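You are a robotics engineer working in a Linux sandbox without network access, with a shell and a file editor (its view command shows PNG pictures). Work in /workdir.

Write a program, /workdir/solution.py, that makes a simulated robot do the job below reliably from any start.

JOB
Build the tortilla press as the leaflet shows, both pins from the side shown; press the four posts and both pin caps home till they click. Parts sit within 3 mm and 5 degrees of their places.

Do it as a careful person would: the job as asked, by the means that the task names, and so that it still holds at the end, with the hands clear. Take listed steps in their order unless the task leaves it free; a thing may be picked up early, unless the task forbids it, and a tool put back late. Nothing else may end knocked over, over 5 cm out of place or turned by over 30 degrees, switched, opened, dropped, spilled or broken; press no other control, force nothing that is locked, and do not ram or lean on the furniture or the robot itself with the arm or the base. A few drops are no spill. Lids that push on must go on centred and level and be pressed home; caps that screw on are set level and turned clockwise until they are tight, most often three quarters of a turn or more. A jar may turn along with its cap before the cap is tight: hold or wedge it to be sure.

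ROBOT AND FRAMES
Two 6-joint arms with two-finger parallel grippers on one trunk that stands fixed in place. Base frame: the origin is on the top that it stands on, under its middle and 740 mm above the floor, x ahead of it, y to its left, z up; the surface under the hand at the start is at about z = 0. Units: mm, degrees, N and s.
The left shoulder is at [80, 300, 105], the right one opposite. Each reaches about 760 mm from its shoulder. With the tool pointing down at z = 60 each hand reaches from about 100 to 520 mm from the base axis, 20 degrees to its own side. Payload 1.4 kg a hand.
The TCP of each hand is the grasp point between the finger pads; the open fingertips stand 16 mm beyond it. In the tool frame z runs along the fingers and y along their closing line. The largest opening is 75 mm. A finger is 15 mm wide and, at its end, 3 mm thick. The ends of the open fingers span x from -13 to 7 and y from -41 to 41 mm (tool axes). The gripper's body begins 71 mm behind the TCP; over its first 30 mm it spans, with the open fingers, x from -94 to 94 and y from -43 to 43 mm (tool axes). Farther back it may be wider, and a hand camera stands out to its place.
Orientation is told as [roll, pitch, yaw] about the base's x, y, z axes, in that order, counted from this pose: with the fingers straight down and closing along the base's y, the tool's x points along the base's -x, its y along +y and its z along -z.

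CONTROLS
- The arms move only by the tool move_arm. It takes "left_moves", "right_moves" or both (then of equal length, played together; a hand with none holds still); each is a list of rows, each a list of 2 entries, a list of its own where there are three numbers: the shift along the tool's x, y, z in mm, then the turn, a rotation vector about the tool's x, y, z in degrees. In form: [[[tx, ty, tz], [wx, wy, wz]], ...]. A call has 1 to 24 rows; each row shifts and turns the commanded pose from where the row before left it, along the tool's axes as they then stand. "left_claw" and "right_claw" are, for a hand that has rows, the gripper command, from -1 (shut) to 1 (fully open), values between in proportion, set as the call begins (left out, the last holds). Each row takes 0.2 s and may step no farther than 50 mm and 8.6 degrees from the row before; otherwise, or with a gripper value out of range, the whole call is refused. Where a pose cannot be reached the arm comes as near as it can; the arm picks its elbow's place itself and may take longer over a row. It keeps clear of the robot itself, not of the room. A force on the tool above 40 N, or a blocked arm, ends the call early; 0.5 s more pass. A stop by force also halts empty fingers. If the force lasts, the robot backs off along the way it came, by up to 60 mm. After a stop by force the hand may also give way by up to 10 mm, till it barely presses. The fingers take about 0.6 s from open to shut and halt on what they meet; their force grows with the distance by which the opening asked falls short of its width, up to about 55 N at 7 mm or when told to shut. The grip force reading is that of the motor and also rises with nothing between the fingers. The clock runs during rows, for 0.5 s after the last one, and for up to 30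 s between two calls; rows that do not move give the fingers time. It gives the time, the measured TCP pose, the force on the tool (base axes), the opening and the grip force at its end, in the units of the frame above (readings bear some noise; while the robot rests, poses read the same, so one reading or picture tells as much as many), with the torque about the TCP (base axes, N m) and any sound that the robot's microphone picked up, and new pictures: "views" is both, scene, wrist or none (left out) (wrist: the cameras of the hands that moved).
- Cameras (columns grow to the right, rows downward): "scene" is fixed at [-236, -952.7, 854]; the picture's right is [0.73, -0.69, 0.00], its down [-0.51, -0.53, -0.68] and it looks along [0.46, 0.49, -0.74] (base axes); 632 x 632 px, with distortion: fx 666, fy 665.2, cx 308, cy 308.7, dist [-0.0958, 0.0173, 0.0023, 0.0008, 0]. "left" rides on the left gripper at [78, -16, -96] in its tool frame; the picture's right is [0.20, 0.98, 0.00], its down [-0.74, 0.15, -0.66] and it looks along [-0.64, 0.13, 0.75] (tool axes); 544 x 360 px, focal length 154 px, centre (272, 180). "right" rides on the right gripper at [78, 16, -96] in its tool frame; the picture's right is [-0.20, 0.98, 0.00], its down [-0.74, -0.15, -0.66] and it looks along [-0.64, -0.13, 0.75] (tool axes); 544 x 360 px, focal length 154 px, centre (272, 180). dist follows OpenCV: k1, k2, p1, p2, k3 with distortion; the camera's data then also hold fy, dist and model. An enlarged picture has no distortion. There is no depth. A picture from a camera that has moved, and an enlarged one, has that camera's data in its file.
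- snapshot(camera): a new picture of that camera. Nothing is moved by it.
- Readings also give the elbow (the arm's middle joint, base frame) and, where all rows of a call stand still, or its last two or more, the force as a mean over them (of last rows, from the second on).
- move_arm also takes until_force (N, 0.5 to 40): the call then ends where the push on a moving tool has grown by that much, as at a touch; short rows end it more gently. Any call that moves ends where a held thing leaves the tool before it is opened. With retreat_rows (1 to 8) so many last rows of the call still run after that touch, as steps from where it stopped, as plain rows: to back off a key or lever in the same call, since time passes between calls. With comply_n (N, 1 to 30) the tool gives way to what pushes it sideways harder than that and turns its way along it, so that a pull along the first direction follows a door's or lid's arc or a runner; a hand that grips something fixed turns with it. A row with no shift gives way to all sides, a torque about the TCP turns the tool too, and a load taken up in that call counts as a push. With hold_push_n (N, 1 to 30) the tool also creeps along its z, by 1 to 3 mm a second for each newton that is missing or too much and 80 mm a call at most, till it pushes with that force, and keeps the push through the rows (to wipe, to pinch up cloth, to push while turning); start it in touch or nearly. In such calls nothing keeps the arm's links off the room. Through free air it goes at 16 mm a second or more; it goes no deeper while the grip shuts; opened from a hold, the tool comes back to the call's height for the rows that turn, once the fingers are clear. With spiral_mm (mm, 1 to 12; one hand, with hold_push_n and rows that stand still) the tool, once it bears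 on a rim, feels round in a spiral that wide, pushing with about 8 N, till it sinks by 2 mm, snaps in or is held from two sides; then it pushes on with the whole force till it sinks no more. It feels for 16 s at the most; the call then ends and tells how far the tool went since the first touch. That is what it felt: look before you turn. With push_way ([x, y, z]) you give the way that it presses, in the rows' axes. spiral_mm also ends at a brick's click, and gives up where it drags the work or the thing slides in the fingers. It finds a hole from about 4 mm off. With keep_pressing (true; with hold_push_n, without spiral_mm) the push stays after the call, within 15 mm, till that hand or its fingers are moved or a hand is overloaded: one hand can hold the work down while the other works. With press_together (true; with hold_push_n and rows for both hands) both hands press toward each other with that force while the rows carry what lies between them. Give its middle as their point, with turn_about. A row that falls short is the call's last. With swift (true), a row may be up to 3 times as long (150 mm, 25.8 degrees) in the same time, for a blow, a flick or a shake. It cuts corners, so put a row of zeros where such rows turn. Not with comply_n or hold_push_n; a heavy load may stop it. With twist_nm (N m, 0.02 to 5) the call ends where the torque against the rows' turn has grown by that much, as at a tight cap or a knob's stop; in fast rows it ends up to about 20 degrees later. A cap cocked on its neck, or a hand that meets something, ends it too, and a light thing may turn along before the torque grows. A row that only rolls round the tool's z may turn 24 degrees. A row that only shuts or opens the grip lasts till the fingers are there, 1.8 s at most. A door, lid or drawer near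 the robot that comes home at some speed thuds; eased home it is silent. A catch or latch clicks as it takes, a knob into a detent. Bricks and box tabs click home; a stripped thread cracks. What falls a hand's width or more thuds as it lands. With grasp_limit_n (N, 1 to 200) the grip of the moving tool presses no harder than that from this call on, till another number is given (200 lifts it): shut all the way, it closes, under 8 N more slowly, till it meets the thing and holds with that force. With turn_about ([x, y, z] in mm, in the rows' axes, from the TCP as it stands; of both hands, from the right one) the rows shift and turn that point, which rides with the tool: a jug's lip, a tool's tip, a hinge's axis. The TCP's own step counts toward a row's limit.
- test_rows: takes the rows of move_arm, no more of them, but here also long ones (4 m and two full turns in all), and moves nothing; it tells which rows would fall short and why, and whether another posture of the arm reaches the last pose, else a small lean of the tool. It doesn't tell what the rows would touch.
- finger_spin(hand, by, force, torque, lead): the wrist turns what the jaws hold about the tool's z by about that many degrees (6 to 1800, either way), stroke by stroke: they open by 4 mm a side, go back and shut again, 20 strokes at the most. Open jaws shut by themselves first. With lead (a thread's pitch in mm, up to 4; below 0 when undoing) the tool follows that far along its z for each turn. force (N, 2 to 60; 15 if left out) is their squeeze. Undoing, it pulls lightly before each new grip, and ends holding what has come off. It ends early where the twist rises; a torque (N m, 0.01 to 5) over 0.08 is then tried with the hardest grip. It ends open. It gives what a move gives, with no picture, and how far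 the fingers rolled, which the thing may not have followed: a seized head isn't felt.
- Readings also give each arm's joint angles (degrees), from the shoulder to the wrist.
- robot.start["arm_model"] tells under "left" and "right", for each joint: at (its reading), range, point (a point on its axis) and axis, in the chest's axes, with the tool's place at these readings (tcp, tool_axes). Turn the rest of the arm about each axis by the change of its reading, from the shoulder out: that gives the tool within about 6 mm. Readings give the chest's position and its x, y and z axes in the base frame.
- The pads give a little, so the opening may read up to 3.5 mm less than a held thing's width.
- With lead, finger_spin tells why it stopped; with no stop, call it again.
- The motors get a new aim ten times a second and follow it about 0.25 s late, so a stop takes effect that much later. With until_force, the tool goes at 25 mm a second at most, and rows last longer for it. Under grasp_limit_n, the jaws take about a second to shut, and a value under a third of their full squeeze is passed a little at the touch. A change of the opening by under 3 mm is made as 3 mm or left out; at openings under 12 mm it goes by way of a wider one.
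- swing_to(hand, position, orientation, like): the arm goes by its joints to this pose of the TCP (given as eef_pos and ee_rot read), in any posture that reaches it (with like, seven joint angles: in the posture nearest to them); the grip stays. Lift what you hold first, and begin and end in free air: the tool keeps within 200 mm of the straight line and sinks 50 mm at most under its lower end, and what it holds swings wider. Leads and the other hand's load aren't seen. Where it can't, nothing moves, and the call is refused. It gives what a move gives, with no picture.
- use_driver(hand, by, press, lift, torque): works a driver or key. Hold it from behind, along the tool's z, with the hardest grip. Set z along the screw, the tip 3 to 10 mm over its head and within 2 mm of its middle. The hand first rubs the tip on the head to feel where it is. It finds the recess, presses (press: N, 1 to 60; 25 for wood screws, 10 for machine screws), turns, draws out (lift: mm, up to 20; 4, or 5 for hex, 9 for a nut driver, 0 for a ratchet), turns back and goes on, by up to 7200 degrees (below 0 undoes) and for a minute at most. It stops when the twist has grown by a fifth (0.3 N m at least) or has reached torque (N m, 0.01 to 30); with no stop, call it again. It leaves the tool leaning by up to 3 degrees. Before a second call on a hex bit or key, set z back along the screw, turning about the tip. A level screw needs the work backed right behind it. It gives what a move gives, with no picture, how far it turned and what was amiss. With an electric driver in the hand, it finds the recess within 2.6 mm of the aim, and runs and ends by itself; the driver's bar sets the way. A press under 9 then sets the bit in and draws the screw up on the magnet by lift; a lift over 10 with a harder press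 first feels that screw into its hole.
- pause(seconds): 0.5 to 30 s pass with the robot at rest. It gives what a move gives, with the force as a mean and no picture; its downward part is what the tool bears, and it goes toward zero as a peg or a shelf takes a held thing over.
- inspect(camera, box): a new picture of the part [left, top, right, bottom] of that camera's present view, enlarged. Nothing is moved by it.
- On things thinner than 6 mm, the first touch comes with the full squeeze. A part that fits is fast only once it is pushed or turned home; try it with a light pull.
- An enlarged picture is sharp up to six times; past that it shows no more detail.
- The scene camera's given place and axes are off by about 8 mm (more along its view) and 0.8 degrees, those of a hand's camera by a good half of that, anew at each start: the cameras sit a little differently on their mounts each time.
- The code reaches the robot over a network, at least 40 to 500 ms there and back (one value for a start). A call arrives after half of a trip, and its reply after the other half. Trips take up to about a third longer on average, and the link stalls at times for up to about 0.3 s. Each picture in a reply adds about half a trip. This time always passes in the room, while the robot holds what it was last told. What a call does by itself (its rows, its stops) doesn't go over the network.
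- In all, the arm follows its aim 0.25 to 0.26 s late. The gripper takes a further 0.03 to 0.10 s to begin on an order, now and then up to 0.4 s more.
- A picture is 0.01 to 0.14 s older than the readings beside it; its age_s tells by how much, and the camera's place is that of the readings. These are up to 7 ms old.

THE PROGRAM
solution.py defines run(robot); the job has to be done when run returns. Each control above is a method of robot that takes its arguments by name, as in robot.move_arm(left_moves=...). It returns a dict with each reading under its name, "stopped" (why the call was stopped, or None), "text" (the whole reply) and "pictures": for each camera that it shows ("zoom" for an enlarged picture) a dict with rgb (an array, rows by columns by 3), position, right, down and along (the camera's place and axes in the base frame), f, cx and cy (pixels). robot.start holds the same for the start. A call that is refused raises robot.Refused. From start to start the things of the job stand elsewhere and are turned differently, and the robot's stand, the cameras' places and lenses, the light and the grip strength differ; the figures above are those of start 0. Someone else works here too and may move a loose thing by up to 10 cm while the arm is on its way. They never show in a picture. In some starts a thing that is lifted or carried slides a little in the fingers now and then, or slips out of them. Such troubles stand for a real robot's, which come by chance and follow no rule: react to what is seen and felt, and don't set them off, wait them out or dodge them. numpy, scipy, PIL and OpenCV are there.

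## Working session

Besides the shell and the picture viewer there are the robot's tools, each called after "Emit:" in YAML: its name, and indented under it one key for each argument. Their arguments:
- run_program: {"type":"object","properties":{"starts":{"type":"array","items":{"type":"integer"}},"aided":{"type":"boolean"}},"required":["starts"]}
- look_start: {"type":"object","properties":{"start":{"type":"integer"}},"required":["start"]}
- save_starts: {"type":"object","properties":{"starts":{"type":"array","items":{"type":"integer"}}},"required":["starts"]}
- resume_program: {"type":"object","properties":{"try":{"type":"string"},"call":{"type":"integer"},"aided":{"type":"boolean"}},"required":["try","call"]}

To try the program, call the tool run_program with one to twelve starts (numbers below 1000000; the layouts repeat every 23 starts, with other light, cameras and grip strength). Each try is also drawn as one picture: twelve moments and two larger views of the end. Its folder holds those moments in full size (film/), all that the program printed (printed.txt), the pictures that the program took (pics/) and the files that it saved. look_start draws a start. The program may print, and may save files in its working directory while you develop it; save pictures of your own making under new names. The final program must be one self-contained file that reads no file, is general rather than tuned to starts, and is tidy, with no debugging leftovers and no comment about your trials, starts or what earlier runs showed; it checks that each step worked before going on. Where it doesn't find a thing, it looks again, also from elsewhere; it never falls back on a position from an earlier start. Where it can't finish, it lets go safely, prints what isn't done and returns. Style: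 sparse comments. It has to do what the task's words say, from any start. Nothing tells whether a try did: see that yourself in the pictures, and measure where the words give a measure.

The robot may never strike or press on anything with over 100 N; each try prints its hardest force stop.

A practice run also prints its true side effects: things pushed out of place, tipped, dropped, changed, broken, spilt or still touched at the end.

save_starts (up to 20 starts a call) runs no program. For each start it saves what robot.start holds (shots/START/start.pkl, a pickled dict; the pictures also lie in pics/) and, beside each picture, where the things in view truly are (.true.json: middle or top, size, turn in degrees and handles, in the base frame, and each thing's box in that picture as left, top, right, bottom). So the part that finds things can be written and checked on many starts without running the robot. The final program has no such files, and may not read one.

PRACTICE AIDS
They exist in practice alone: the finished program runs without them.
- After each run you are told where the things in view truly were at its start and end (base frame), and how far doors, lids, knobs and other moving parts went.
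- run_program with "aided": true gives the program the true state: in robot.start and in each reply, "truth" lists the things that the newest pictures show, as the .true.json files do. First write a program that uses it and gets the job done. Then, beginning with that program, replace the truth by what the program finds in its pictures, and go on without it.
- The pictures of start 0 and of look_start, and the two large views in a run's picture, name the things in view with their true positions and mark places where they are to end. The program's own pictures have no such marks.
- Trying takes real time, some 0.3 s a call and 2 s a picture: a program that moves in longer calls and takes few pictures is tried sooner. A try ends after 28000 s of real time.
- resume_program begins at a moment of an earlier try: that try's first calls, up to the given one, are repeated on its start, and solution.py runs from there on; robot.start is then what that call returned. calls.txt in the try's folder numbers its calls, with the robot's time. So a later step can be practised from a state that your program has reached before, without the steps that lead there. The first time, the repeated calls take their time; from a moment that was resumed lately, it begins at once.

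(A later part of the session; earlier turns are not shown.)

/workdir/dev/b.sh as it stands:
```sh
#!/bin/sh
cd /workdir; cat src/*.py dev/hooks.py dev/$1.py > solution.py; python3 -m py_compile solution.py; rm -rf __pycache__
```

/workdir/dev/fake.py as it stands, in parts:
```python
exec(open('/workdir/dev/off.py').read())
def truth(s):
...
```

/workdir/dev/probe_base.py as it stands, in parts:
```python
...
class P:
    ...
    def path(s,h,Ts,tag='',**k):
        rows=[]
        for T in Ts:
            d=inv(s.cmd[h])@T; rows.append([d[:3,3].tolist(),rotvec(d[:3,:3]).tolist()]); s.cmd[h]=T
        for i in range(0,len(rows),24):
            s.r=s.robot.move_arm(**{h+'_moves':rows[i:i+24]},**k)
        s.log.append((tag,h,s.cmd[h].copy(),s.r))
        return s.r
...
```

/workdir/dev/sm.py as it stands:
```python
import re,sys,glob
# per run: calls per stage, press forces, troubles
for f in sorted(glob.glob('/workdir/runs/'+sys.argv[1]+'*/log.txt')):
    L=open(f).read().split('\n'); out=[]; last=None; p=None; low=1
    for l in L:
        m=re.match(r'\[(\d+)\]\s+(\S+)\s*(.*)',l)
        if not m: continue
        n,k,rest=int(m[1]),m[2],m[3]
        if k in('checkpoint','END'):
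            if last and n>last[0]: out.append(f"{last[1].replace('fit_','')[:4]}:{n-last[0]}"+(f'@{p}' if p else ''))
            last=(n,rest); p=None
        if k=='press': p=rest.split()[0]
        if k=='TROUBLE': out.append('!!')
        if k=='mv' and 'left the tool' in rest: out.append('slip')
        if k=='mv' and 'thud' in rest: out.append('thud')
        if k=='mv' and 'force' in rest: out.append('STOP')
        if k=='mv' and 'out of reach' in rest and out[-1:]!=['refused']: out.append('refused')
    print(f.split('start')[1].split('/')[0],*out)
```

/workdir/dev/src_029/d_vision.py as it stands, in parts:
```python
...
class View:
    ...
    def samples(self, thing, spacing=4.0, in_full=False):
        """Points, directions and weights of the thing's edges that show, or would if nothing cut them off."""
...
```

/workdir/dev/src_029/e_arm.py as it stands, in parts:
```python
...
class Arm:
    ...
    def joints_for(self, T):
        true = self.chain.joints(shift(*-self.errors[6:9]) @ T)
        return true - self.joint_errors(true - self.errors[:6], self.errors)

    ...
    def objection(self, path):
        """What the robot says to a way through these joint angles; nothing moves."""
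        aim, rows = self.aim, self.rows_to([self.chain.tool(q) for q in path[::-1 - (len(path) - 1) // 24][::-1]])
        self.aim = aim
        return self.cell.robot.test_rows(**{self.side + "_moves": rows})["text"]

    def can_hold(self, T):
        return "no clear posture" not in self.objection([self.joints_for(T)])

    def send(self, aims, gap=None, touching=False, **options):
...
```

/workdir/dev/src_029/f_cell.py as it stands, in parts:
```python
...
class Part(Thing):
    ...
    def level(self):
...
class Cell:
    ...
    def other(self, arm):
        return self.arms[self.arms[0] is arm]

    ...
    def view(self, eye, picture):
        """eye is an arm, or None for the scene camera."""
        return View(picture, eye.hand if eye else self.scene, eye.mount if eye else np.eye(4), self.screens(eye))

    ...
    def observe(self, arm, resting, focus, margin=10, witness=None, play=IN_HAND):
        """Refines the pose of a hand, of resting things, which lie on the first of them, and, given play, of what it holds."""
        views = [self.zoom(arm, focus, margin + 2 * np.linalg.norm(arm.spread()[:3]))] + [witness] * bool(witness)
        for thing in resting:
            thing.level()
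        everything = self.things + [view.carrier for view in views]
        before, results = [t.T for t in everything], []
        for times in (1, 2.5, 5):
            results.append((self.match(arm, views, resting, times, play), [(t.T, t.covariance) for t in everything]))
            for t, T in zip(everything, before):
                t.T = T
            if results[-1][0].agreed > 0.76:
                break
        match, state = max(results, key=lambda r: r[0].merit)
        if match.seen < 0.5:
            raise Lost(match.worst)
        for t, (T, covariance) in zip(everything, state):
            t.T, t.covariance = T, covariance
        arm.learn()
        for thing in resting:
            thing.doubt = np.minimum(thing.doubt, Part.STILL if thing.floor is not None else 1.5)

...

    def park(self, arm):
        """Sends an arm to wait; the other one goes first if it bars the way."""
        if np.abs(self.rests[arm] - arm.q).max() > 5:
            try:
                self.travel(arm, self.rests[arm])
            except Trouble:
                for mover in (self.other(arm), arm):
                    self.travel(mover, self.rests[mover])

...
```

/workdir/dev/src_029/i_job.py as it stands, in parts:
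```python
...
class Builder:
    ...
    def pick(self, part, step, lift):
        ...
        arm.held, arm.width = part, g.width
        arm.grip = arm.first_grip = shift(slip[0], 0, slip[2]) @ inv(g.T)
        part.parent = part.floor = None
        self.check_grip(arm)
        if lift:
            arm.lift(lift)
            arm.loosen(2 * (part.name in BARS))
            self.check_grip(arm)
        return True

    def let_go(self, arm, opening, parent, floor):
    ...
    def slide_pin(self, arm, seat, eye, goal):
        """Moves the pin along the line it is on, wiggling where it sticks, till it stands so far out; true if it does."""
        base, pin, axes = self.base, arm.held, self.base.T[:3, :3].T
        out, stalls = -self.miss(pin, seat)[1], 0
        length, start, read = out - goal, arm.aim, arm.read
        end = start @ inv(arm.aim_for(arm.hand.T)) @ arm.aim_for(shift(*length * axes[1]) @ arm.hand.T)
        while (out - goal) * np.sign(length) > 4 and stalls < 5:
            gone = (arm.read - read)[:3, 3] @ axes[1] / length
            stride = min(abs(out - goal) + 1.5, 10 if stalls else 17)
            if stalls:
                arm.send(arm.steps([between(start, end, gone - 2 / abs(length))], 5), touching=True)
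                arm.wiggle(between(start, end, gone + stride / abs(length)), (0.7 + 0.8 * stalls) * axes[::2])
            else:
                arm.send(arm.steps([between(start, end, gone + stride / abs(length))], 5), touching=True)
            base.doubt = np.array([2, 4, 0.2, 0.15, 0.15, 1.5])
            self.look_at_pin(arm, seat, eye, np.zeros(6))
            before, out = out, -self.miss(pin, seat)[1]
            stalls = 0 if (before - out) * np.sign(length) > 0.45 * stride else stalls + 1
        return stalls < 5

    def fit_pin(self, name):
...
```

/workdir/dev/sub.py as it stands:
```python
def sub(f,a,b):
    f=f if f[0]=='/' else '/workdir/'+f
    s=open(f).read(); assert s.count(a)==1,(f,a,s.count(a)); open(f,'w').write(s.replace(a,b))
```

```bash
cd /workdir; python3 dev/sm.py 029; grep -n -B6 -A10 TROUBLE runs/029_start77/log.txt | sed 's/array//g; s/  */ /g' | cut -c1-200 | head -60
```

```text
60 post:60@18 post:60@14 post:62@6 post:50@14 lay:42 pin:42 cap:63@34 revi:10 lay:55 pin:60 cap:95@18 revi:10 lay:2
67 post:47@6 post:60@14 post:95@22 post:61@18 lay:56 pin:62 cap:60@26 revi:9 lay:58 pin:61 cap:66@26 revi:9 lay:2
71 post:53@22 post:48@14 slip !! post:19 post:59@22 slip !! refused post:62 post:60@18 lay:33 pin:55 cap:62@22 revi:9 lay:45 pin:38 cap:60@18 revi:9 lay:2
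72 post:56@18 post:74@18 post:54@14 post:57@22 lay:61 pin:38 cap:74@18 revi:10 lay:55 pin:47 cap:80@30 revi:10 lay:2
73 post:66@22 post:62@22 post:64@22 post:75@18 lay:38 pin:38 cap:66@26 revi:9 lay:32 pin:39 cap:75@22 revi:9 lay:2
74 post:63@14 post:73@14 slip !! post:29 post:50@18 post:51@14 lay:67 pin:36 cap:62@22 revi:9 lay:36 pin:39 cap:62@30 revi:9 lay:2
76 post:65@10 post:75@14 post:46@18 post:69@14 lay:53 pin:48 cap:74@26 revi:9 lay:36 !! pin:112 revi:5 lay:16 cap:67@22 revi:9 lay:2
77 post:59@14 post:48@14 post:60@22 post:46@14 lay:30 pin:40 cap:59@18 revi:9 lay:32 pin:34 !! cap:41 cap:103@26 revi:10 lay:3
79 post:60@18 post:68@18 post:47@14 post:95@10 refused lay:64 pin:40 cap:80@26 revi:10 lay:51 pin:43 cap:84@26 revi:10 lay:2
80 post:69@26 !! post:26 post:52@22 post:43@22 post:48@10 lay:42 pin:43 cap:83@30 revi:9 lay:34 pin:39 cap:81@26 revi:9 lay:2
82 post:82@14 post:73@14 post:47@10 post:45@14 lay:40 pin:36 cap:65@30 revi:9 lay:39 pin:42 cap:61@18 revi:9 lay:2
84 post:72@18 post:59@6 post:62@18 post:44@10 lay:34 pin:47 cap:69@26 revi:10 lay:45 pin:41 cap:62@30 revi:9 lay:2
535-[558] mv r 4 t 893.3 [341.8, -573.6, 32.2] F [-0.3, 0.1, 1.9] gap 28.8 
536-[559] mv r 2 t 894.7 [341.8, -574.0, 31.3] F [3.6, -3.2, 2.2] gap 17.3 {'right_claw': -1.0} 
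537-[560] mv r 5 t 896.6 [341.8, -573.7, 65.7] F [-2.4, 2.3, -2.2] gap 17.3 
538-[563] mv r 24 t 903.8 [323.8, -76.6, 75.6] F [-1.8, -1.8, 0.8] gap 17.3 
539-[564] mv r 1 t 904.8 [325.2, -75.1, 66.3] F [0.4, 0.8, 1.4] gap 17.3 
540-[565] obs r ['0.85 0.00 0.00 base', '0.85 0.00 0.00 base', '0.85 0.00 0.00 base'] base: [ 0. -0. -0. -0. -0. 0.] cap: [-0. 0. 0. 0. 0. 0.]
541:[565] TROUBLE the base is not seen where it was expected ['attempt:2268', 'g:2469', 'fit_cap:2204', 'fetch:1940', 'put_down:1874', 'observe2:2353', 'observe:996']
542-[566] mv r 6 t 907.7 [325.2, -73.2, 119.1] F [-0.8, -1.2, -1.6] gap 17.3 
543-[568] mv r 23 t 913.8 [343.9, -570.9, 72.9] F [0.2, 0.2, 1.8] gap 17.3 
544-[569] mv r 5 t 915.8 [343.3, -572.5, 42.3] F [-4.1, 2.3, -1.2] gap 17.3 
545-[570] mv r 5 t 917.7 [343.2, -572.4, 33.2] F [-1.2, 0.4, 0.8] gap 17.3 
546-[571] mv r 2 t 919.1 [343.3, -572.7, 32.7] F [-3.3, 2.8, 0.2] gap 29.4 {'right_claw': -0.23} 
547-[572] mv r 5 t 921.0 [344.9, -572.3, 70.4] F [-1.1, 0.6, -1.3] gap 29.4 
548-[573] mv r 5 t 922.9 [347.0, -572.2, 115.2] F [-4.0, 2.0, -0.7] gap 29.4 
549-[575] mv r 10 t 926.2 [193.5, -492.6, 190.4] F [2.5, -1.6, 2.5] gap 29.4 
550-[581] sight base 0.99 0.57 1 [ 332. -221. 59.]
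551-[581] sight cap 0.95 0.75 1 [ 344. -567. 18.]
```

```bash
cd /workdir; grep -n -E "pin |TROUBLE|checkpoint" runs/029_start76/log.txt | sed 's/array//g; s/  */ /g' | cut -c1-170 | tail -60; cat dev/hooks.py
```

```text
47:[48] sight pin 1.08 1.00 1 [ 248. -302. 24.]
48:[48] sight pin 1.06 0.98 1 [ 303. -306. 23.]
108:[114] checkpoint fit_post
169:[179] checkpoint fit_post
237:[254] checkpoint fit_post
280:[300] checkpoint fit_post
338:[369] checkpoint lay
388:[422] checkpoint fit_pin
389:[422] plan pin 7.7 0.1s | r w18/29 tilt -15>-18 to [474. -34. 68.]
400:[439] pin [ -4.5 -96.9 33.8] [ -6.2 -96.9 33.8] [-3.2 -1.5 -2. ] [373.37 23.28]
404:[443] pin [ 1. -80.6 0.3] [ 0.2 -80.6 1.3] [-6.5 -3.3 -2. ] [373.25 23.34]
407:[446] pin [ -0.3 -81.2 0. ] [ -1.2 -81.2 0.5] [-3.3 -3.3 -1.7] [373.37 23.93]
410:[449] pin [ -1.7 -72.3 0.2] [ -1.9 -72.3 -1.6] [-5.1 -6. 0.6] [372.76 24.73]
413:[452] pin [ -1.4 -57.5 -0.8] [ -2.4 -57.5 -1.6] [-4.3 -2.3 -1.4] [373.19 24.48]
416:[455] pin [ -1.6 -42.8 -1.3] [ -2.8 -42.8 -1.6] [-4.8 -3.9 -1.7] [373.32 24.11]
419:[458] pin [ -1.5 -28.8 -1.1] [ -2.7 -28.8 -1.4] [-4.8 -4.6 -1.3] [373.31 24.61]
422:[461] pin [ -1.4 -22. -0.4] [ -2.6 -22. -2.3] [-5.8 -6.6 -2.3] [373.02 25.01]
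425:[464] pin [ -1.2 -20.5 -0.7] [ -2.4 -20.5 -2.6] [-6.1 -7.2 -2.1] [373.11 24.98]
429:[468] pin [ -1.4 -18.9 -0.7] [ -2.6 -18.9 -2.1] [-7.6 -6.1 -2.1] [373.31 24.87]
432:[470] checkpoint fit_cap
433:[470] plan pin 7.4 0.0s | r w0/0 tilt 21>21 to [474. -28. 69.]
512:[544] checkpoint review
517:[553] checkpoint lay
519:[553] checkpoint lay
554:[589] checkpoint fit_pin
555:[590] plan pin 7.6 0.4s | r w18/29 tilt -10>-10 to [274. -42. 92.]
566:[607] pin [ -1.5 -92.6 33.7] [ -1.2 -92.6 33. ] [-1.8 -1.9 -1.6] [374.74 22.59]
570:[611] pin [ -1.4 -82.3 -1.3] [ -0.8 -82.3 -2.2] [-1.7 -2.3 -2.2] [374.53 22.91]
573:[614] pin [ 2.2 -81. 0.4] [ 2.2 -81. 0. ] [-1.7 -3.4 -2.4] [374.37 23.17]
576:[617] pin [ 0.3 -82.6 0.2] [ -3.3 -82.7 2.3] [-2.2 -3.7 -2.5] [374.35 23.4 ]
579:[620] pin [ -1.3 -78.6 -0.3] [ -1.7 -78.6 0.7] [-1.4 -3.2 -2.4] [374.35 23.4 ]
582:[623] pin [ -0.4 -80.9 -0.1] [ -0.5 -80.9 0.3] [-2.1 -3.4 -1.2] [374.36 23.18]
585:[626] pin [ -0.4 -77. 0.6] [ 0.6 -77.1 -3.5] [-0.9 -6.8 -1.8] [373.44 24.95]
589:[630] pin [ -1.2 -76.8 0.1] [ -0.3 -76.9 -3.7] [-1.2 -5.4 -0.5] [373.52 25.2 ]
593:[634] pin [ -1.4 -77. -0.5] [ -0.4 -77.1 -4.5] [-1.4 -6.6 -2.9] [373.36 25.09]
597:[638] pin [ -1.8 -68.2 -0.8] [ -1.4 -68.2 -1.8] [-0.7 -0.9 -1.5] [374.09 23.67]
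600:[641] pin [ -1.5 -55. -1.6] [ -1.5 -55. -2.7] [-2.1 -3.4 -3.1] [373.83 24.15]
603:[644] pin [ -1.3 -40.6 -1.1] [ -0.9 -40.6 -1.8] [-2.4 -2.8 -3.3] [373.64 24.19]
606:[647] pin [ -0.8 -28.3 -0.9] [ -0.3 -28.3 -1.9] [-2.2 -4.7 -1.7] [373.47 24.76]
609:[650] pin [ -1.3 -24.6 -0.4] [ -1.2 -24.7 -3. ] [-2.3 -6.2 -0.3] [373.19 25.49]
613:[654] pin [ -1.2 -24.6 -0.2] [ -1.1 -24.6 -3.4] [-3.3 -5.6 -1.6] [373.19 25.67]
617:[658] pin [ -1.2 -24.5 0. ] [ -1.2 -24.6 -3.1] [-0.7 -6.7 -0.1] [373.11 25.98]
621:[662] pin [ -1.1 -23. -0.2] [ -1.3 -23. -2.7] [-2.6 -5.3 -2.2] [373.2 25.86]
625:[666] pin [ -1. -20.5 -0.3] [ -1.3 -20.5 -1.9] [-1.6 -4.3 -0.9] [373.48 25.52]
628:[669] pin [ -0.8 -20.6 -1.2] [ -1.2 -20.6 1.7] [0. 6.8 2.8] [374.95 23.3 ]
632:[673] pin [ -1. -21.4 -1.1] [ -1.4 -21.4 0.6] [1.8 4.6 2.4] [374.74 23.89]
636:[677] pin [ -1. -21.5 -1.1] [ -1.3 -21.5 0.4] [-2.2 1. -0.7] [374.77 23.97]
640:[681] pin [ -1. -21.4 -1. ] [ -1.3 -21.4 0.7] [0.5 2.4 0.2] [374.58 23.86]
644:[685] pin [ -0.9 -22. -1.3] [ -1.2 -22. 0.2] [-2.4 0.8 0. ] [375.03 23.86]
647:[687] TROUBLE the pin does not go through ['attempt:2268', 'g:2469', 'fit_pin:2187']
652:[701] checkpoint fit_pin
653:[701] checkpoint review
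656:[706] checkpoint lay
658:[706] plan pin 7.8 0.0s | r w18/29 tilt -18>-18 to [272. -41. 92.]
669:[720] pin [ -1.1 -17. 0.1] [ 1.1 -17.1 -0.5] [-1. -4.2 0.7] [374. 23.74]
672:[722] checkpoint fit_cap
673:[722] plan pin 7.1 0.0s | r w0/0 tilt 10>10 to [273. -34. 94.]
741:[789] checkpoint review
746:[798] checkpoint lay


import pickle, time, os, traceback, sys
np.set_printoptions(precision=2, suppress=True, linewidth=200)
LOG = open('log.txt', 'w')
STATE = dict(calls=0, obs=0, t0=time.time(), pics=[])
DUMP = True
cv2.setNumThreads(1)


def log(*a):
    print(f"[{STATE['calls']}]", *a, file=LOG, flush=True)


def _draw(view, things):
    im = np.ascontiguousarray(view.rgb).copy()
    for t in things:
        s = view.samples(t, 5)
        if len(s[0]) < 1: continue
        tr = edge_rows(view, t, s, 0.8)[2]
        for u, w in zip(view.project(apply(t.T, s[0])), tr):
            cv2.circle(im, tuple(int(v) for v in u * 16), 14, (0, 255, 0) if w > .5 else (255, 0, 255), -1, cv2.LINE_AA, 4)
    return im


class Spy:
    def __init__(s, robot):
        s._r = robot; s.start = robot.start; s.Refused = robot.Refused

    def __getattr__(s, n):
        if n.startswith('_'): raise AttributeError(n)
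        f = getattr(s._r, n)

        def g(**k):
            STATE['calls'] += 1
            r = f(**k)
            if n == 'move_arm':
                extra = [l for l in r['text'].split('\n') if not l.startswith(('left_', 'right_', 'chest', 't:', 'left joints', 'right joints'))]
                for h in ('left', 'right'):
                    if h + '_moves' in k:
                        log('   mv', h[0], len(k[h + '_moves']), 't', r['t'], r[h + '_eef_pos'], 'F', r[h + '_force'], 'gap', r[h + '_finger_gap'],
                            {a: np.round(b, 2).tolist() for a, b in k.items() if 'moves' not in a} or '', r['stopped'] or '', extra or '')
            if n == 'test_rows' and ('meet' in r['text'] or 'no clear' in r['text']): log('   test', *[(a[0], len(b)) for a, b in k.items()], r['text'][-150:])
            if n == 'inspect': STATE['pics'] = STATE['pics'][-3:] + [{a: b for a, b in r['pictures']['zoom'].items() if a != 'rgb'}]
            if r.get('truth'): STATE['truth'] = r['truth']
            return r
        return g

    def __getstate__(s): return {}


def _wrap():
    observe, match, zoom, solve, fingers = Cell.observe, Cell.match, Cell.zoom, Planner.solve, Cell.find_fingers
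    os.makedirs('obs', exist_ok=True)
    seen = []

    def zoom2(self, *a, **k):
        v = zoom(self, *a, **k); seen.append(v); return v

    def match2(self, *a, **k):
        r = match(self, *a, **k); STATE['m'].append(f'{r.merit:.2f} {r.agreed:.2f} {r.seen:.2f} {r.worst.name}'); return r

    def observe2(self, arm, resting, focus, margin=10, witness=None, play=Cell.IN_HAND):
        seen.clear(); STATE['m'] = []; STATE['obs'] += 1
        things = resting + [arm.held] * bool(arm.held)
        was = [inv(arm.hand.T) @ t.T for t in things]
        if DUMP:
            with open(f"obs/{STATE['calls'] + 1:04d}.pkl", 'wb') as f: _P(f).dump((self, arm, resting, focus, margin, witness and witness.carrier))
        try:
            return observe(self, arm, resting, focus, margin, witness, play)
        finally:
            log('obs', arm.side[0] + 'w' * bool(witness), STATE['m'], *[f"{t.name}: {twist(inv(w) @ inv(arm.hand.T) @ t.T).round(1)}" for t, w in zip(things, was)])
            for i, v in enumerate(seen + [witness] * bool(witness)):
                cv2.imwrite(f"obs/o{STATE['calls']:04d}_{i}.jpg", _draw(v, things)[:, :, ::-1], [1, 88])
            if DUMP:
                with open(f"obs/{STATE['calls']:04d}.pics", 'wb') as f: pickle.dump(STATE['pics'][-2:], f)

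    def solve2(self):
        t = time.time(); steps = solve(self)
        log('plan', self.part.name, f'{self.total:.1f} {time.time() - t:.1f}s', *[describe(s) for s in steps])
        return steps

    def fingers2(self, arm):
        m = arm.mount; r = fingers(self, arm); log('fingers', arm.side, r, twist(inv(m) @ arm.mount)); return r

    examine, recover = Survey.examine, Builder.recover

    def examine2(self, view, *a, **k):
        t = time.time(); before = list(self.cell.things)
        with open(f"obs/v{STATE['calls']:04d}.pkl", 'wb') as f: _P(f).dump((self, view.carrier, view.mount, dict(f=view.f, cx=view.centre[0] + .5, cy=view.centre[1] + .5)))
        cv2.imwrite(f"obs/v{STATE['calls']:04d}.png", view.rgb[:, :, ::-1])
        import fcntl
        with open('/tmp/off_lock%d' % (os.getpid() % 2 if view.size[0] > 1000 else os.getpid()), 'w') as lock:
            fcntl.flock(lock, fcntl.LOCK_EX); examine(self, view, *a, **k); view.distances = None
        log('examined', view.rgb.shape[:2], f'{time.time() - t:.0f}s', [(t.name, *t.middle().round()[:2].astype(int).tolist()) for t in self.cell.things if t not in before])
        cv2.imwrite(f"obs/o{STATE['calls']:04d}_s.jpg", _draw(view, self.cell.things)[:, :, ::-1], [1, 88])

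    def recover2(self, trouble):
        log('TROUBLE', trouble, [f'{fr.name}:{fr.lineno}' for fr in traceback.extract_tb(trouble.__traceback__)])
        recover(self, trouble)

    Survey.examine, Builder.recover = examine2, recover2
    Cell.observe, Cell.match, Cell.zoom, Planner.solve, Cell.find_fingers = observe2, match2, zoom2, solve2, fingers2


def describe(s):
    a, b = s.source[1] @ s.grasp.T, s.target[1] @ s.grasp.T
    return f"| {s.arm.side[0]} w{s.grasp.width}/{s.grasp.opening} tilt {tilt_of(a) * np.sign(a[2, 0] + 1e-6):.0f}>{tilt_of(b) * np.sign(b[2, 0] + 1e-6):.0f} to {b[:3, 3].round()}"


NAMES = {'press base': 'base', 'press lid': 'lid', 'press lever': 'lever', 'hinge pin': 'pin', 'pin cap': 'cap', 'pin board': 'board', 'post rack': 'rack', 'gift crate': 'crate', 'cactus jelly jar': 'jar', 'tortilla press leaflet': 'leaflet'}


def true_parts(truth):
    out = []
    for t in truth:
        n, (x, y, z), yaw = NAMES.get(t['name'], t['name']), t['centre'], t['yaw']
        if n not in KINDS: continue
        if n in POSTS:
            w, h, _ = POSTS[n]
            T = flat(x, y, yaw + 270, 8) @ pose(rot(X * 90)) @ shift(0, 0, -h / 2) if t['tilt'] > 45 else flat(x, y, yaw + 90, z - h / 2)
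        else:
            T = {'pin': flat(x, y, yaw, z) @ shift(0, -38), 'cap': flat(x, y, yaw + 180, z)}.get(n, flat(x, y, yaw + 90) @ shift({'lid': -13, 'lever': -10.5}.get(n, 0)))
        out.append(Part(n, KINDS[n].shape, T))
        if n not in ROUND: out[-1].floor = 0
    return out


def from_truth(cell, truth):
    cell.things += true_parts(truth)
    if not cell.named('board'):
        p = cell.named('cap')[0]
        cell.things.append(Part('board', KINDS['board'].shape, p.T @ shift(*-np.array(CAP_PLACES[0])))); cell.things[-1].floor = 0
    for p in cell.named('pin') + cell.named('cap'): p.parent = cell.named('board')[0]




class _P(pickle.Pickler):
    def persistent_id(s, o):
        if isinstance(o, type) and globals().get(o.__name__) is o and o.__module__ == __name__: return o.__name__
        if isinstance(o, Shape) and hasattr(o, 'key'): return o.key
        if isinstance(o, Shape) and any(o is k.shape for k in KINDS.values()): return ('_kind', ([n for n, k in KINDS.items() if k.shape is o][0],))
        if isinstance(o, np.ndarray) and o.ndim == 3 and o.dtype == np.uint8: return ('_blank', o.shape)
        if isinstance(o, Spy) or isinstance(o, View) or callable(o) and getattr(o, '__name__', '') in ('<lambda>', 'price'): return 'None'


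class _U(pickle.Unpickler):
    def persistent_load(s, n): return globals().get(n) if isinstance(n, str) else globals()[n[0]](*n[1])


def _kind(n): return KINDS[n].shape


def _blank(*shape): return np.zeros(shape, np.uint8)


def _keyed(n, f):
    def g(*a):
        s = f(*a); s.key = (n, a); return s
    return g


for _n in [n for n in list(globals()) if n.endswith('_shape') and n != 'finger_shape']: globals()[_n] = _keyed(_n, globals()[_n])


def checkpoint(name, obj):
    log('checkpoint', name)
    with open(f'cp_{STATE["calls"]:04d}_{name}.pkl', 'wb') as f: _P(f).dump(obj)


def restore(robot, path):
    import glob
    path = sorted(glob.glob('/workdir/runs/' + path))[-1]
    obj = _U(open(path, 'rb')).load()
    STATE['calls'] = int(os.path.basename(path)[3:7])
    obj[0].cell.robot = Spy(robot)
    for t in obj[0].cell.things: t.name = NAMES.get(t.name, t.name)
    return obj


def _points(*names):
    def wrapped(n, f):
        def g(self, *a):
            checkpoint(n, (self, *a))
            return f(self, *a)
        return g
    for n in names: setattr(Builder, n, wrapped(n, getattr(Builder, n)))


def dev_scene(cell, base):
    v = cell.zoom(None, base.corners(), 40)
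    T = search([v], base, [(shift(*base.middle()), [15, 15, 8, .6, .6, 1.])], 3000)
    cell.scene.T = base.T @ inv(T) @ cell.scene.T
    log('scene', fit([(v, base)], [cell.scene], [Tie(None, cell.scene, shift(*base.middle()), [10, 10, 10, .8, .8, .8])]))
```

```bash
cd /workdir; cat runs/029_*/log.txt | grep " test " | sed 's/^\[[0-9]*\] *//; s/[0-9.]\+/N/g' | sort | uniq -c | sort -rn | head -20; for r in 67 60 79 71; do grep -c " test " runs/029_start$r/log.txt; done; grep -n -B4 -A3 "out of reach" runs/029_start79/log.txt runs/029_start71/log.txt | sed 's/array//g; s/  */ /g' | cut -c1-260
```

```text
     30 test ('r', N) d fall short: row N (row N: the arm would meet the robot's body; short by N mm and N degrees; another posture of the arm reaches the last pose)
     18 test ('l', N) d fall short: row N (row N: the arm would meet the robot's body; short by N mm and N degrees; another posture of the arm reaches the last pose)
     15 test ('l', N) m and N degrees; no clear posture reaches the last pose from here; it does with the tool turned by [-N, -N, N] degrees about the base axes)
     14 test ('l', N) ould fall short: row N (row N: the arm would meet the other arm; short by N mm and N degrees; no clear posture reaches the last pose from here)
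     11 test ('r', N) mm and N degrees; no clear posture reaches the last pose from here; it does with the tool turned by [-N, -N, N] degrees about the base axes)
     10 test ('r', N)  mm and N degrees; no clear posture reaches the last pose from here; it does with the tool turned by [-N, N, N] degrees about the base axes)
      9 test ('r', N)  mm and N degrees; no clear posture reaches the last pose from here; it does with the tool turned by [N, -N, N] degrees about the base axes)
      8 test ('r', N) N mm and N degrees; no clear posture reaches the last pose from here; it does with the tool turned by [N, N, N] degrees about the base axes)
      8 test ('l', N) mm and N degrees; no clear posture reaches the last pose from here; it does with the tool turned by [-N, -N, N] degrees about the base axes)
      6 test ('l', N) m and N degrees; no clear posture reaches the last pose from here; it does with the tool turned by [N, -N, N] degrees about the base axes)
      5 test ('l', N) would fall short: row N (row N: the arm would meet the other arm; short by N mm and N degrees; another posture of the arm reaches the last pose)
      5 test ('l', N) short: row N (row N: joint N at its end (N is at the shoulder); short by N mm and N degrees; no clear posture reaches the last pose from here)
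      5 test ('l', N)  mm and N degrees; no clear posture reaches the last pose from here; it does with the tool turned by [N, N, -N] degrees about the base axes)
      4 test ('r', N) mm and N degrees; no clear posture reaches the last pose from here; it does with the tool turned by [N, -N, N] degrees about the base axes)
      4 test ('r', N) N mm and N degrees; no clear posture reaches the last pose from here; it does with the tool turned by [-N, N, N] degrees about the base axes)
      4 test ('r', N)  mm and N degrees; no clear posture reaches the last pose from here; it does with the tool turned by [N, N, N] degrees about the base axes)
      3 test ('l', N) ld fall short: row N (row N: the arm would meet the robot's body; short by N mm and N degrees; another posture of the arm reaches the last pose)
      3 test ('l', N) N mm and N degrees; no clear posture reaches the last pose from here; it does with the tool turned by [N, N, N] degrees about the base axes)
      3 test ('l', N)  and N degrees; no clear posture reaches the last pose from here; it does with the tool turned by [-N, -N, N] degrees about the base axes)
      2 test ('r', N) uld fall short: row N (row N: the arm would meet the robot's body; short by N mm and N degrees; another posture of the arm reaches the last pose)
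27
44
21
0
runs/029_start79/log.txt-353-[379] mv l 1 t 587.8 [343.4, 64.0, 71.0] F [-7.6, 5.3, -5.1] gap 29.9 
runs/029_start79/log.txt-354-[381] obs lw ['1.68 0.78 0.90 lid'] base: [ 0.2 0.1 1. -0.1 -0.1 -0.1] lid: [ 0.1 0.1 0. 0. -0.1 0. ]
runs/029_start79/log.txt-355-[381] set lid [1.8 5. ] [-0.1 0. ] [-0.1 -0.2 1.8] [-7.6 5.3 -5.1]
runs/029_start79/log.txt-356-[382] mv l 2 t 590.9 [341.5, 61.1, 72.3] F [3.5, -2.7, 1.2] gap 45.9 {'left_claw': 0.23} 
runs/029_start79/log.txt:357:[383] mv l 5 t 592.7 [337.0, 58.4, 110.9] F [0.0, 0.5, -0.9] gap 45.9 ['left hand out of reach, approached as far as the arm can: row 5 (row 5: joint 4 at its end (1 is at the shoulder); short by 5.0 mm and 0.0 degrees)']
runs/029_start79/log.txt-358-[385] obs lw ['1.71 0.83 0.89 lid'] base: [ 1.1 0.4 -0.4 0. -0. 0.3] lid: [ 1.3 0.8 -2.9 -0.2 -0.7 0.2]
runs/029_start79/log.txt-359-[385] lay lid [0. 0.3 0. ] [0. 0.5]
runs/029_start79/log.txt-360-[385] checkpoint fit_pin
--
runs/029_start71/log.txt-343-[343] mv r 1 t 557.9 [322.9, -269.8, 110.1] F [0.2, 0.4, 0.0] gap 45.1 
runs/029_start71/log.txt-344-[344] mv r 2 t 559.3 [322.8, -269.8, 110.1] F [3.1, 0.9, 2.0] gap 31.4 {'right_claw': -1.0} 
runs/029_start71/log.txt-345-[345] mv r 5 t 561.1 [324.4, -269.4, 146.7] F [-0.9, -0.5, -1.5] gap 0.0 stopped in row 5 (right hand): the held thing left the tool; the commanded pose is now the measured one ['stopped in row 5 (right hand): the held thing left t
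runs/029_start71/log.txt-346-[345] TROUBLE the tall post is not seen where it was expected ['attempt:2268', 'g:2469', 'fit_post:1951', 'fetch:1936', 'pick:1857', 'check_grip:1769']
runs/029_start71/log.txt:347:[346] mv r 5 t 562.9 [324.9, -268.9, 187.1] F [-2.2, -0.7, -2.8] gap 0.0 ['right hand out of reach, approached as far as the arm can: row 5 (row 5: joint 4 at its end (1 is at the shoulder); short by 5.0 mm and 0.0 degrees)']
runs/029_start71/log.txt-348-[348] mv r 19 t 568.0 [191.2, -490.2, 190.8] F [1.9, -1.1, 3.1] gap 0.0 
runs/029_start71/log.txt-349-[352] sight tall post 0.85 0.81 0 [ 374. -298. 43.]
runs/029_start71/log.txt-350-[352] examined (1196, 1196) 6s []
```

```bash
cd /workdir; cat > /tmp/e1.py <<'EOF'
import sys; sys.path.insert(0,'/workdir/dev')
from sub import sub
sub('src/f_cell.py','''        for thing in resting:
            thing.level()
        everything''','''        for thing in resting:
            thing.level()
        hidden = [t for t in resting if all(len(view.samples(t)[0]) < 16 for view in views)]
        if hidden == resting and arm.held:
            return
        resting = [t for t in resting[:-1] if t not in hidden] + resting[-1:]
        everything''')
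sub('src/e_arm.py','''        return "no clear posture" not in self.objection([self.joints_for(T)])
''','''        """The other arm counts only once it is parked."""
        text = self.objection([self.joints_for(T)])
        return "no clear posture" not in text or "other arm" in text and not self.cell.parked(self.cell.other(self))
''')
sub('src/f_cell.py','''    def park(self, arm):
        """Sends an arm to wait; the other one goes first if it bars the way."""
        if np.abs(self.rests[arm] - arm.q).max() > 5:
''','''    def parked(self, arm):
        return np.abs(self.rests[arm] - arm.q).max() < 5

    def park(self, arm):
        """Sends an arm to wait; the other one goes first if it bars the way."""
        if not self.parked(arm):
''')
sub('src/i_job.py','''        while (out - goal) * np.sign(length) > 4 and stalls < 5:
            gone''','''        while (out - goal) * np.sign(length) > 4 + stalls / 2:
            if stalls == 5:
                return False
            gone''')
sub('src/i_job.py','''        return stalls < 5
''','''        return True
''')
EOF
cat dev/sub.py; python3 /tmp/e1.py; diff -r src dev/src_029; sh dev/fk.sh | cut -c1-230
```

```text
def sub(f,a,b):
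    f=f if f[0]=='/' else '/workdir/'+f
    s=open(f).read(); assert s.count(a)==1,(f,a,s.count(a)); open(f,'w').write(s.replace(a,b))
diff -r src/e_arm.py dev/src_029/e_arm.py
125,127c125
<         """The other arm counts only once it is parked."""
<         text = self.objection([self.joints_for(T)])
<         return "no clear posture" not in text or "other arm" in text and not self.cell.parked(self.cell.other(self))
---
>         return "no clear posture" not in self.objection([self.joints_for(T)])
diff -r src/f_cell.py dev/src_029/f_cell.py
173,176d172
<         hidden = [t for t in resting if all(len(view.samples(t)[0]) < 16 for view in views)]
<         if hidden == resting and arm.held:
<             return
<         resting = [t for t in resting[:-1] if t not in hidden] + resting[-1:]
318,320d313
<     def parked(self, arm):
<         return np.abs(self.rests[arm] - arm.q).max() < 5
< 
323c316
<         if not self.parked(arm):
---
>         if np.abs(self.rests[arm] - arm.q).max() > 5:
diff -r src/i_job.py dev/src_029/i_job.py
422,424c422
<         while (out - goal) * np.sign(length) > 4 + stalls / 2:
<             if stalls == 5:
<                 return False
---
>         while (out - goal) * np.sign(length) > 4 and stalls < 5:
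436c434
<         return True
---
>         return stalls < 5
0 [ 289. -369.] [55, -115] 25s lid 7 r-5>-5 | pin 14 r-16>-7 | cap 21 r-15>0,l-45>-60 br-14 | lever 7 r-5>-5 | pin 14 r-16>-5 | cap 21 r-30>0,l-55>-55 br-18
1 [345. -28.] [130, -55] 30s lid 16 l0>0,r-20>-20 | pin 9 r15>5 | cap 16 r0>-15,l-40>-40 br11 | lever 16 l0>0,l-20>-20 | pin 11 r16>5 | cap 16 r0>-15,l-40>-40 br10
2 [ 346. -217.] [55, -55] 23s lid 7 r-5>-5 | pin 12 r21>16 | cap 17 r0>0,l-45>-50 br11 | lever 8 r-15>-15 | pin 12 r21>18 | cap 16 r0>0,l-40>-40 br-11
3 [345.  71.] [55, -70] 27s lid 14 l0>0,l-10>-10 | pin 8 r-15>-18 | cap 19 r0>-45,l-45>-45 br19 | lever 7 l-10>-10 | pin 8 r-10>-10 | cap 18 r0>-45,l-40>-40 br10
4 [340.  70.] [55, -115] 25s lid 7 l-10>-10 | pin 8 r-15>-18 | cap 19 r0>-30,l-40>-42 br19 | lever 7 l-10>-10 | pin 8 r-10>-10 | cap 17 r0>-30,l-40>-40 br10
5 [359.  68.] [55, -55] 34s lid 15 l0>0,l-10>-10 | pin 8 r-20>-22 | cap 19 r0>-45,l-45>-46 br21 | lever 7 l-15>-15 | pin 8 r-10>-10 | cap 18 r0>-45,l-40>-40 br10
6 [ 358. -328.] [55, -55] 25s lid 7 r-5>-5 | pin 13 r15>10 | cap 20 r-15>0,l-45>-60 br-18 | lever 7 r-5>-5 | pin 13 r15>5 | cap 18 r-15>0,l-45>-45 br-14
7 [357.  23.] [55, -55] 33s lid 15 l0>0,l-15>-15 | pin 8 r-15>-18 | cap 17 r0>-30,l-40>-40 br-18 | lever 8 l-15>-15 | pin 8 r-15>-15 | cap 17 r0>-30,l-40>-40 br10
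8 [ 318. -221.] [55, -55] 21s lid 7 r-5>-5 | pin 12 r21>16 | cap 16 r0>0,l-40>-46 br-11 | lever 8 r-20>-20 | pin 12 r21>21 | cap 16 r0>0,l-40>-40 br-14
9 [343. -10.] [55, -55] 24s lid 11 l-15>-15 | pin 8 r15>10 | cap 16 r0>-15,l-40>-40 br-14 | lever 8 l-20>-20 | pin 9 r15>0 | cap 16 r0>-15,l-40>-40 br10
10 [340.  70.] [55, -55] 26s lid 7 l-10>-10 | pin 8 r-15>-18 | cap 19 r0>-30,l-40>-42 br19 | lever 7 l-10>-10 | pin 8 r-15>-15 | cap 18 r0>-30,l-40>-40 br10
11 [340.  70.] [55, -55] 25s lid 7 l-10>-10 | pin 8 r-15>-18 | cap 19 r0>-30,l-40>-42 br19 | lever 7 l-10>-10 | pin 8 r-10>-10 | cap 17 r0>-30,l-40>-40 br10
12 [ 340. -330.] [55, -130] 25s lid 7 r-5>-5 | pin 15 r-18>-11 | cap 19 r-30>0,l-45>-57 br-14 | lever 9 r-25>-25 | pin 15 r-18>-10 | cap 19 r-30>0,l-45>-45 br-14
13 [340.  70.] [55, -55] 24s lid 7 l-10>-10 | pin 8 r-15>-18 | cap 19 r0>-30,l-40>-42 br19 | lever 7 l-10>-10 | pin 8 r-10>-10 | cap 17 r0>-30,l-40>-40 br10
14 [297. -17.] [55, -55] 22s lid 8 l-15>-15 | pin 8 r15>5 | cap 16 r0>0,l-40>-41 br10 | lever 15 l-10>-10,l-15>-15 | pin 9 r15>0 | cap 16 r0>0,l-40>-40 br10
15 [ 340. -130.] [55, -55] 25s lid 7 r-10>-10 | pin 11 r25>20 | cap 17 r0>0,l-40>-40 br11 | lever 13 r-35>-35 | pin 11 r25>22 | cap 16 r0>0,l-40>-40 br10
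16 [356.  81.] [130, -55] 31s lid 14 l0>0,l-10>-10 | pin 8 r-20>-22 | cap 19 r0>-45,l-40>-41 br21 | lever 7 l-10>-10 | pin 8 r-10>-10 | cap 18 r0>-45,l-40>-40 br10
17 [340.  20.] [55, -70] 23s lid 8 l-15>-15 | pin 8 r-10>-14 | cap 17 r0>-30,l-40>-40 br-14 | lever 8 l-15>-15 | pin 8 r-5>-5 | cap 17 r0>-30,l-40>-40 br10
18 [ 337. -238.] [55, -55] 28s lid 7 r-5>-5 | pin 12 r21>16 | cap 17 r0>0,l-45>-52 br11 | lever 9 r-20>-20 | pin 12 r21>21 | cap 16 r0>0,l-40>-40 br-14
19 [340. -30.] [55, -55] 24s lid 8 l-20>-20 | pin 8 r15>5 | cap 16 r0>-15,l-40>-40 br11 | lever 10 l-20>-20 | pin 9 r15>0 | cap 16 r0>-15,l-40>-40 br10
20 [ 328. -121.] [55, -55] 21s lid 7 r-10>-10 | pin 10 r16>5 | cap 16 r0>0,l-40>-40 br-11 | lever 10 r-30>-30 | pin 11 r29>27 | cap 16 r0>0,l-40>-40 br10
21 [300.  93.] [130, -55] 32s lid 14 l0>0,l-5>-5 | pin 15 r0>4,l-11>-15 | cap 18 r0>-15,r-40>-40 bl10 | lever 16 l-20>-20,l-5>-5 | pin 15 r0>4,l-11>-16 | cap 19 r0>-30,r-40>-40 bl11
22 [334.  31.] [55, -55] 22s lid 15 l0>0,l-15>-15 | pin 8 r-15>-16 | cap 17 r0>-30,l-40>-40 br-14 | lever 7 l-15>-15 | pin 8 r-10>-10 | cap 17 r0>-30,l-40>-40 br10
```

```bash
cd /workdir; sh dev/b.sh full; df -h /workdir | tail -1; du -sh runs; free -m | head -2
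```

```text
/dev/vda        252G  5.3G   76G   7% /
3.8G	runs
               total        used        free      shared  buff/cache   available
Mem:            3984         399        3461          13         372        3585
```

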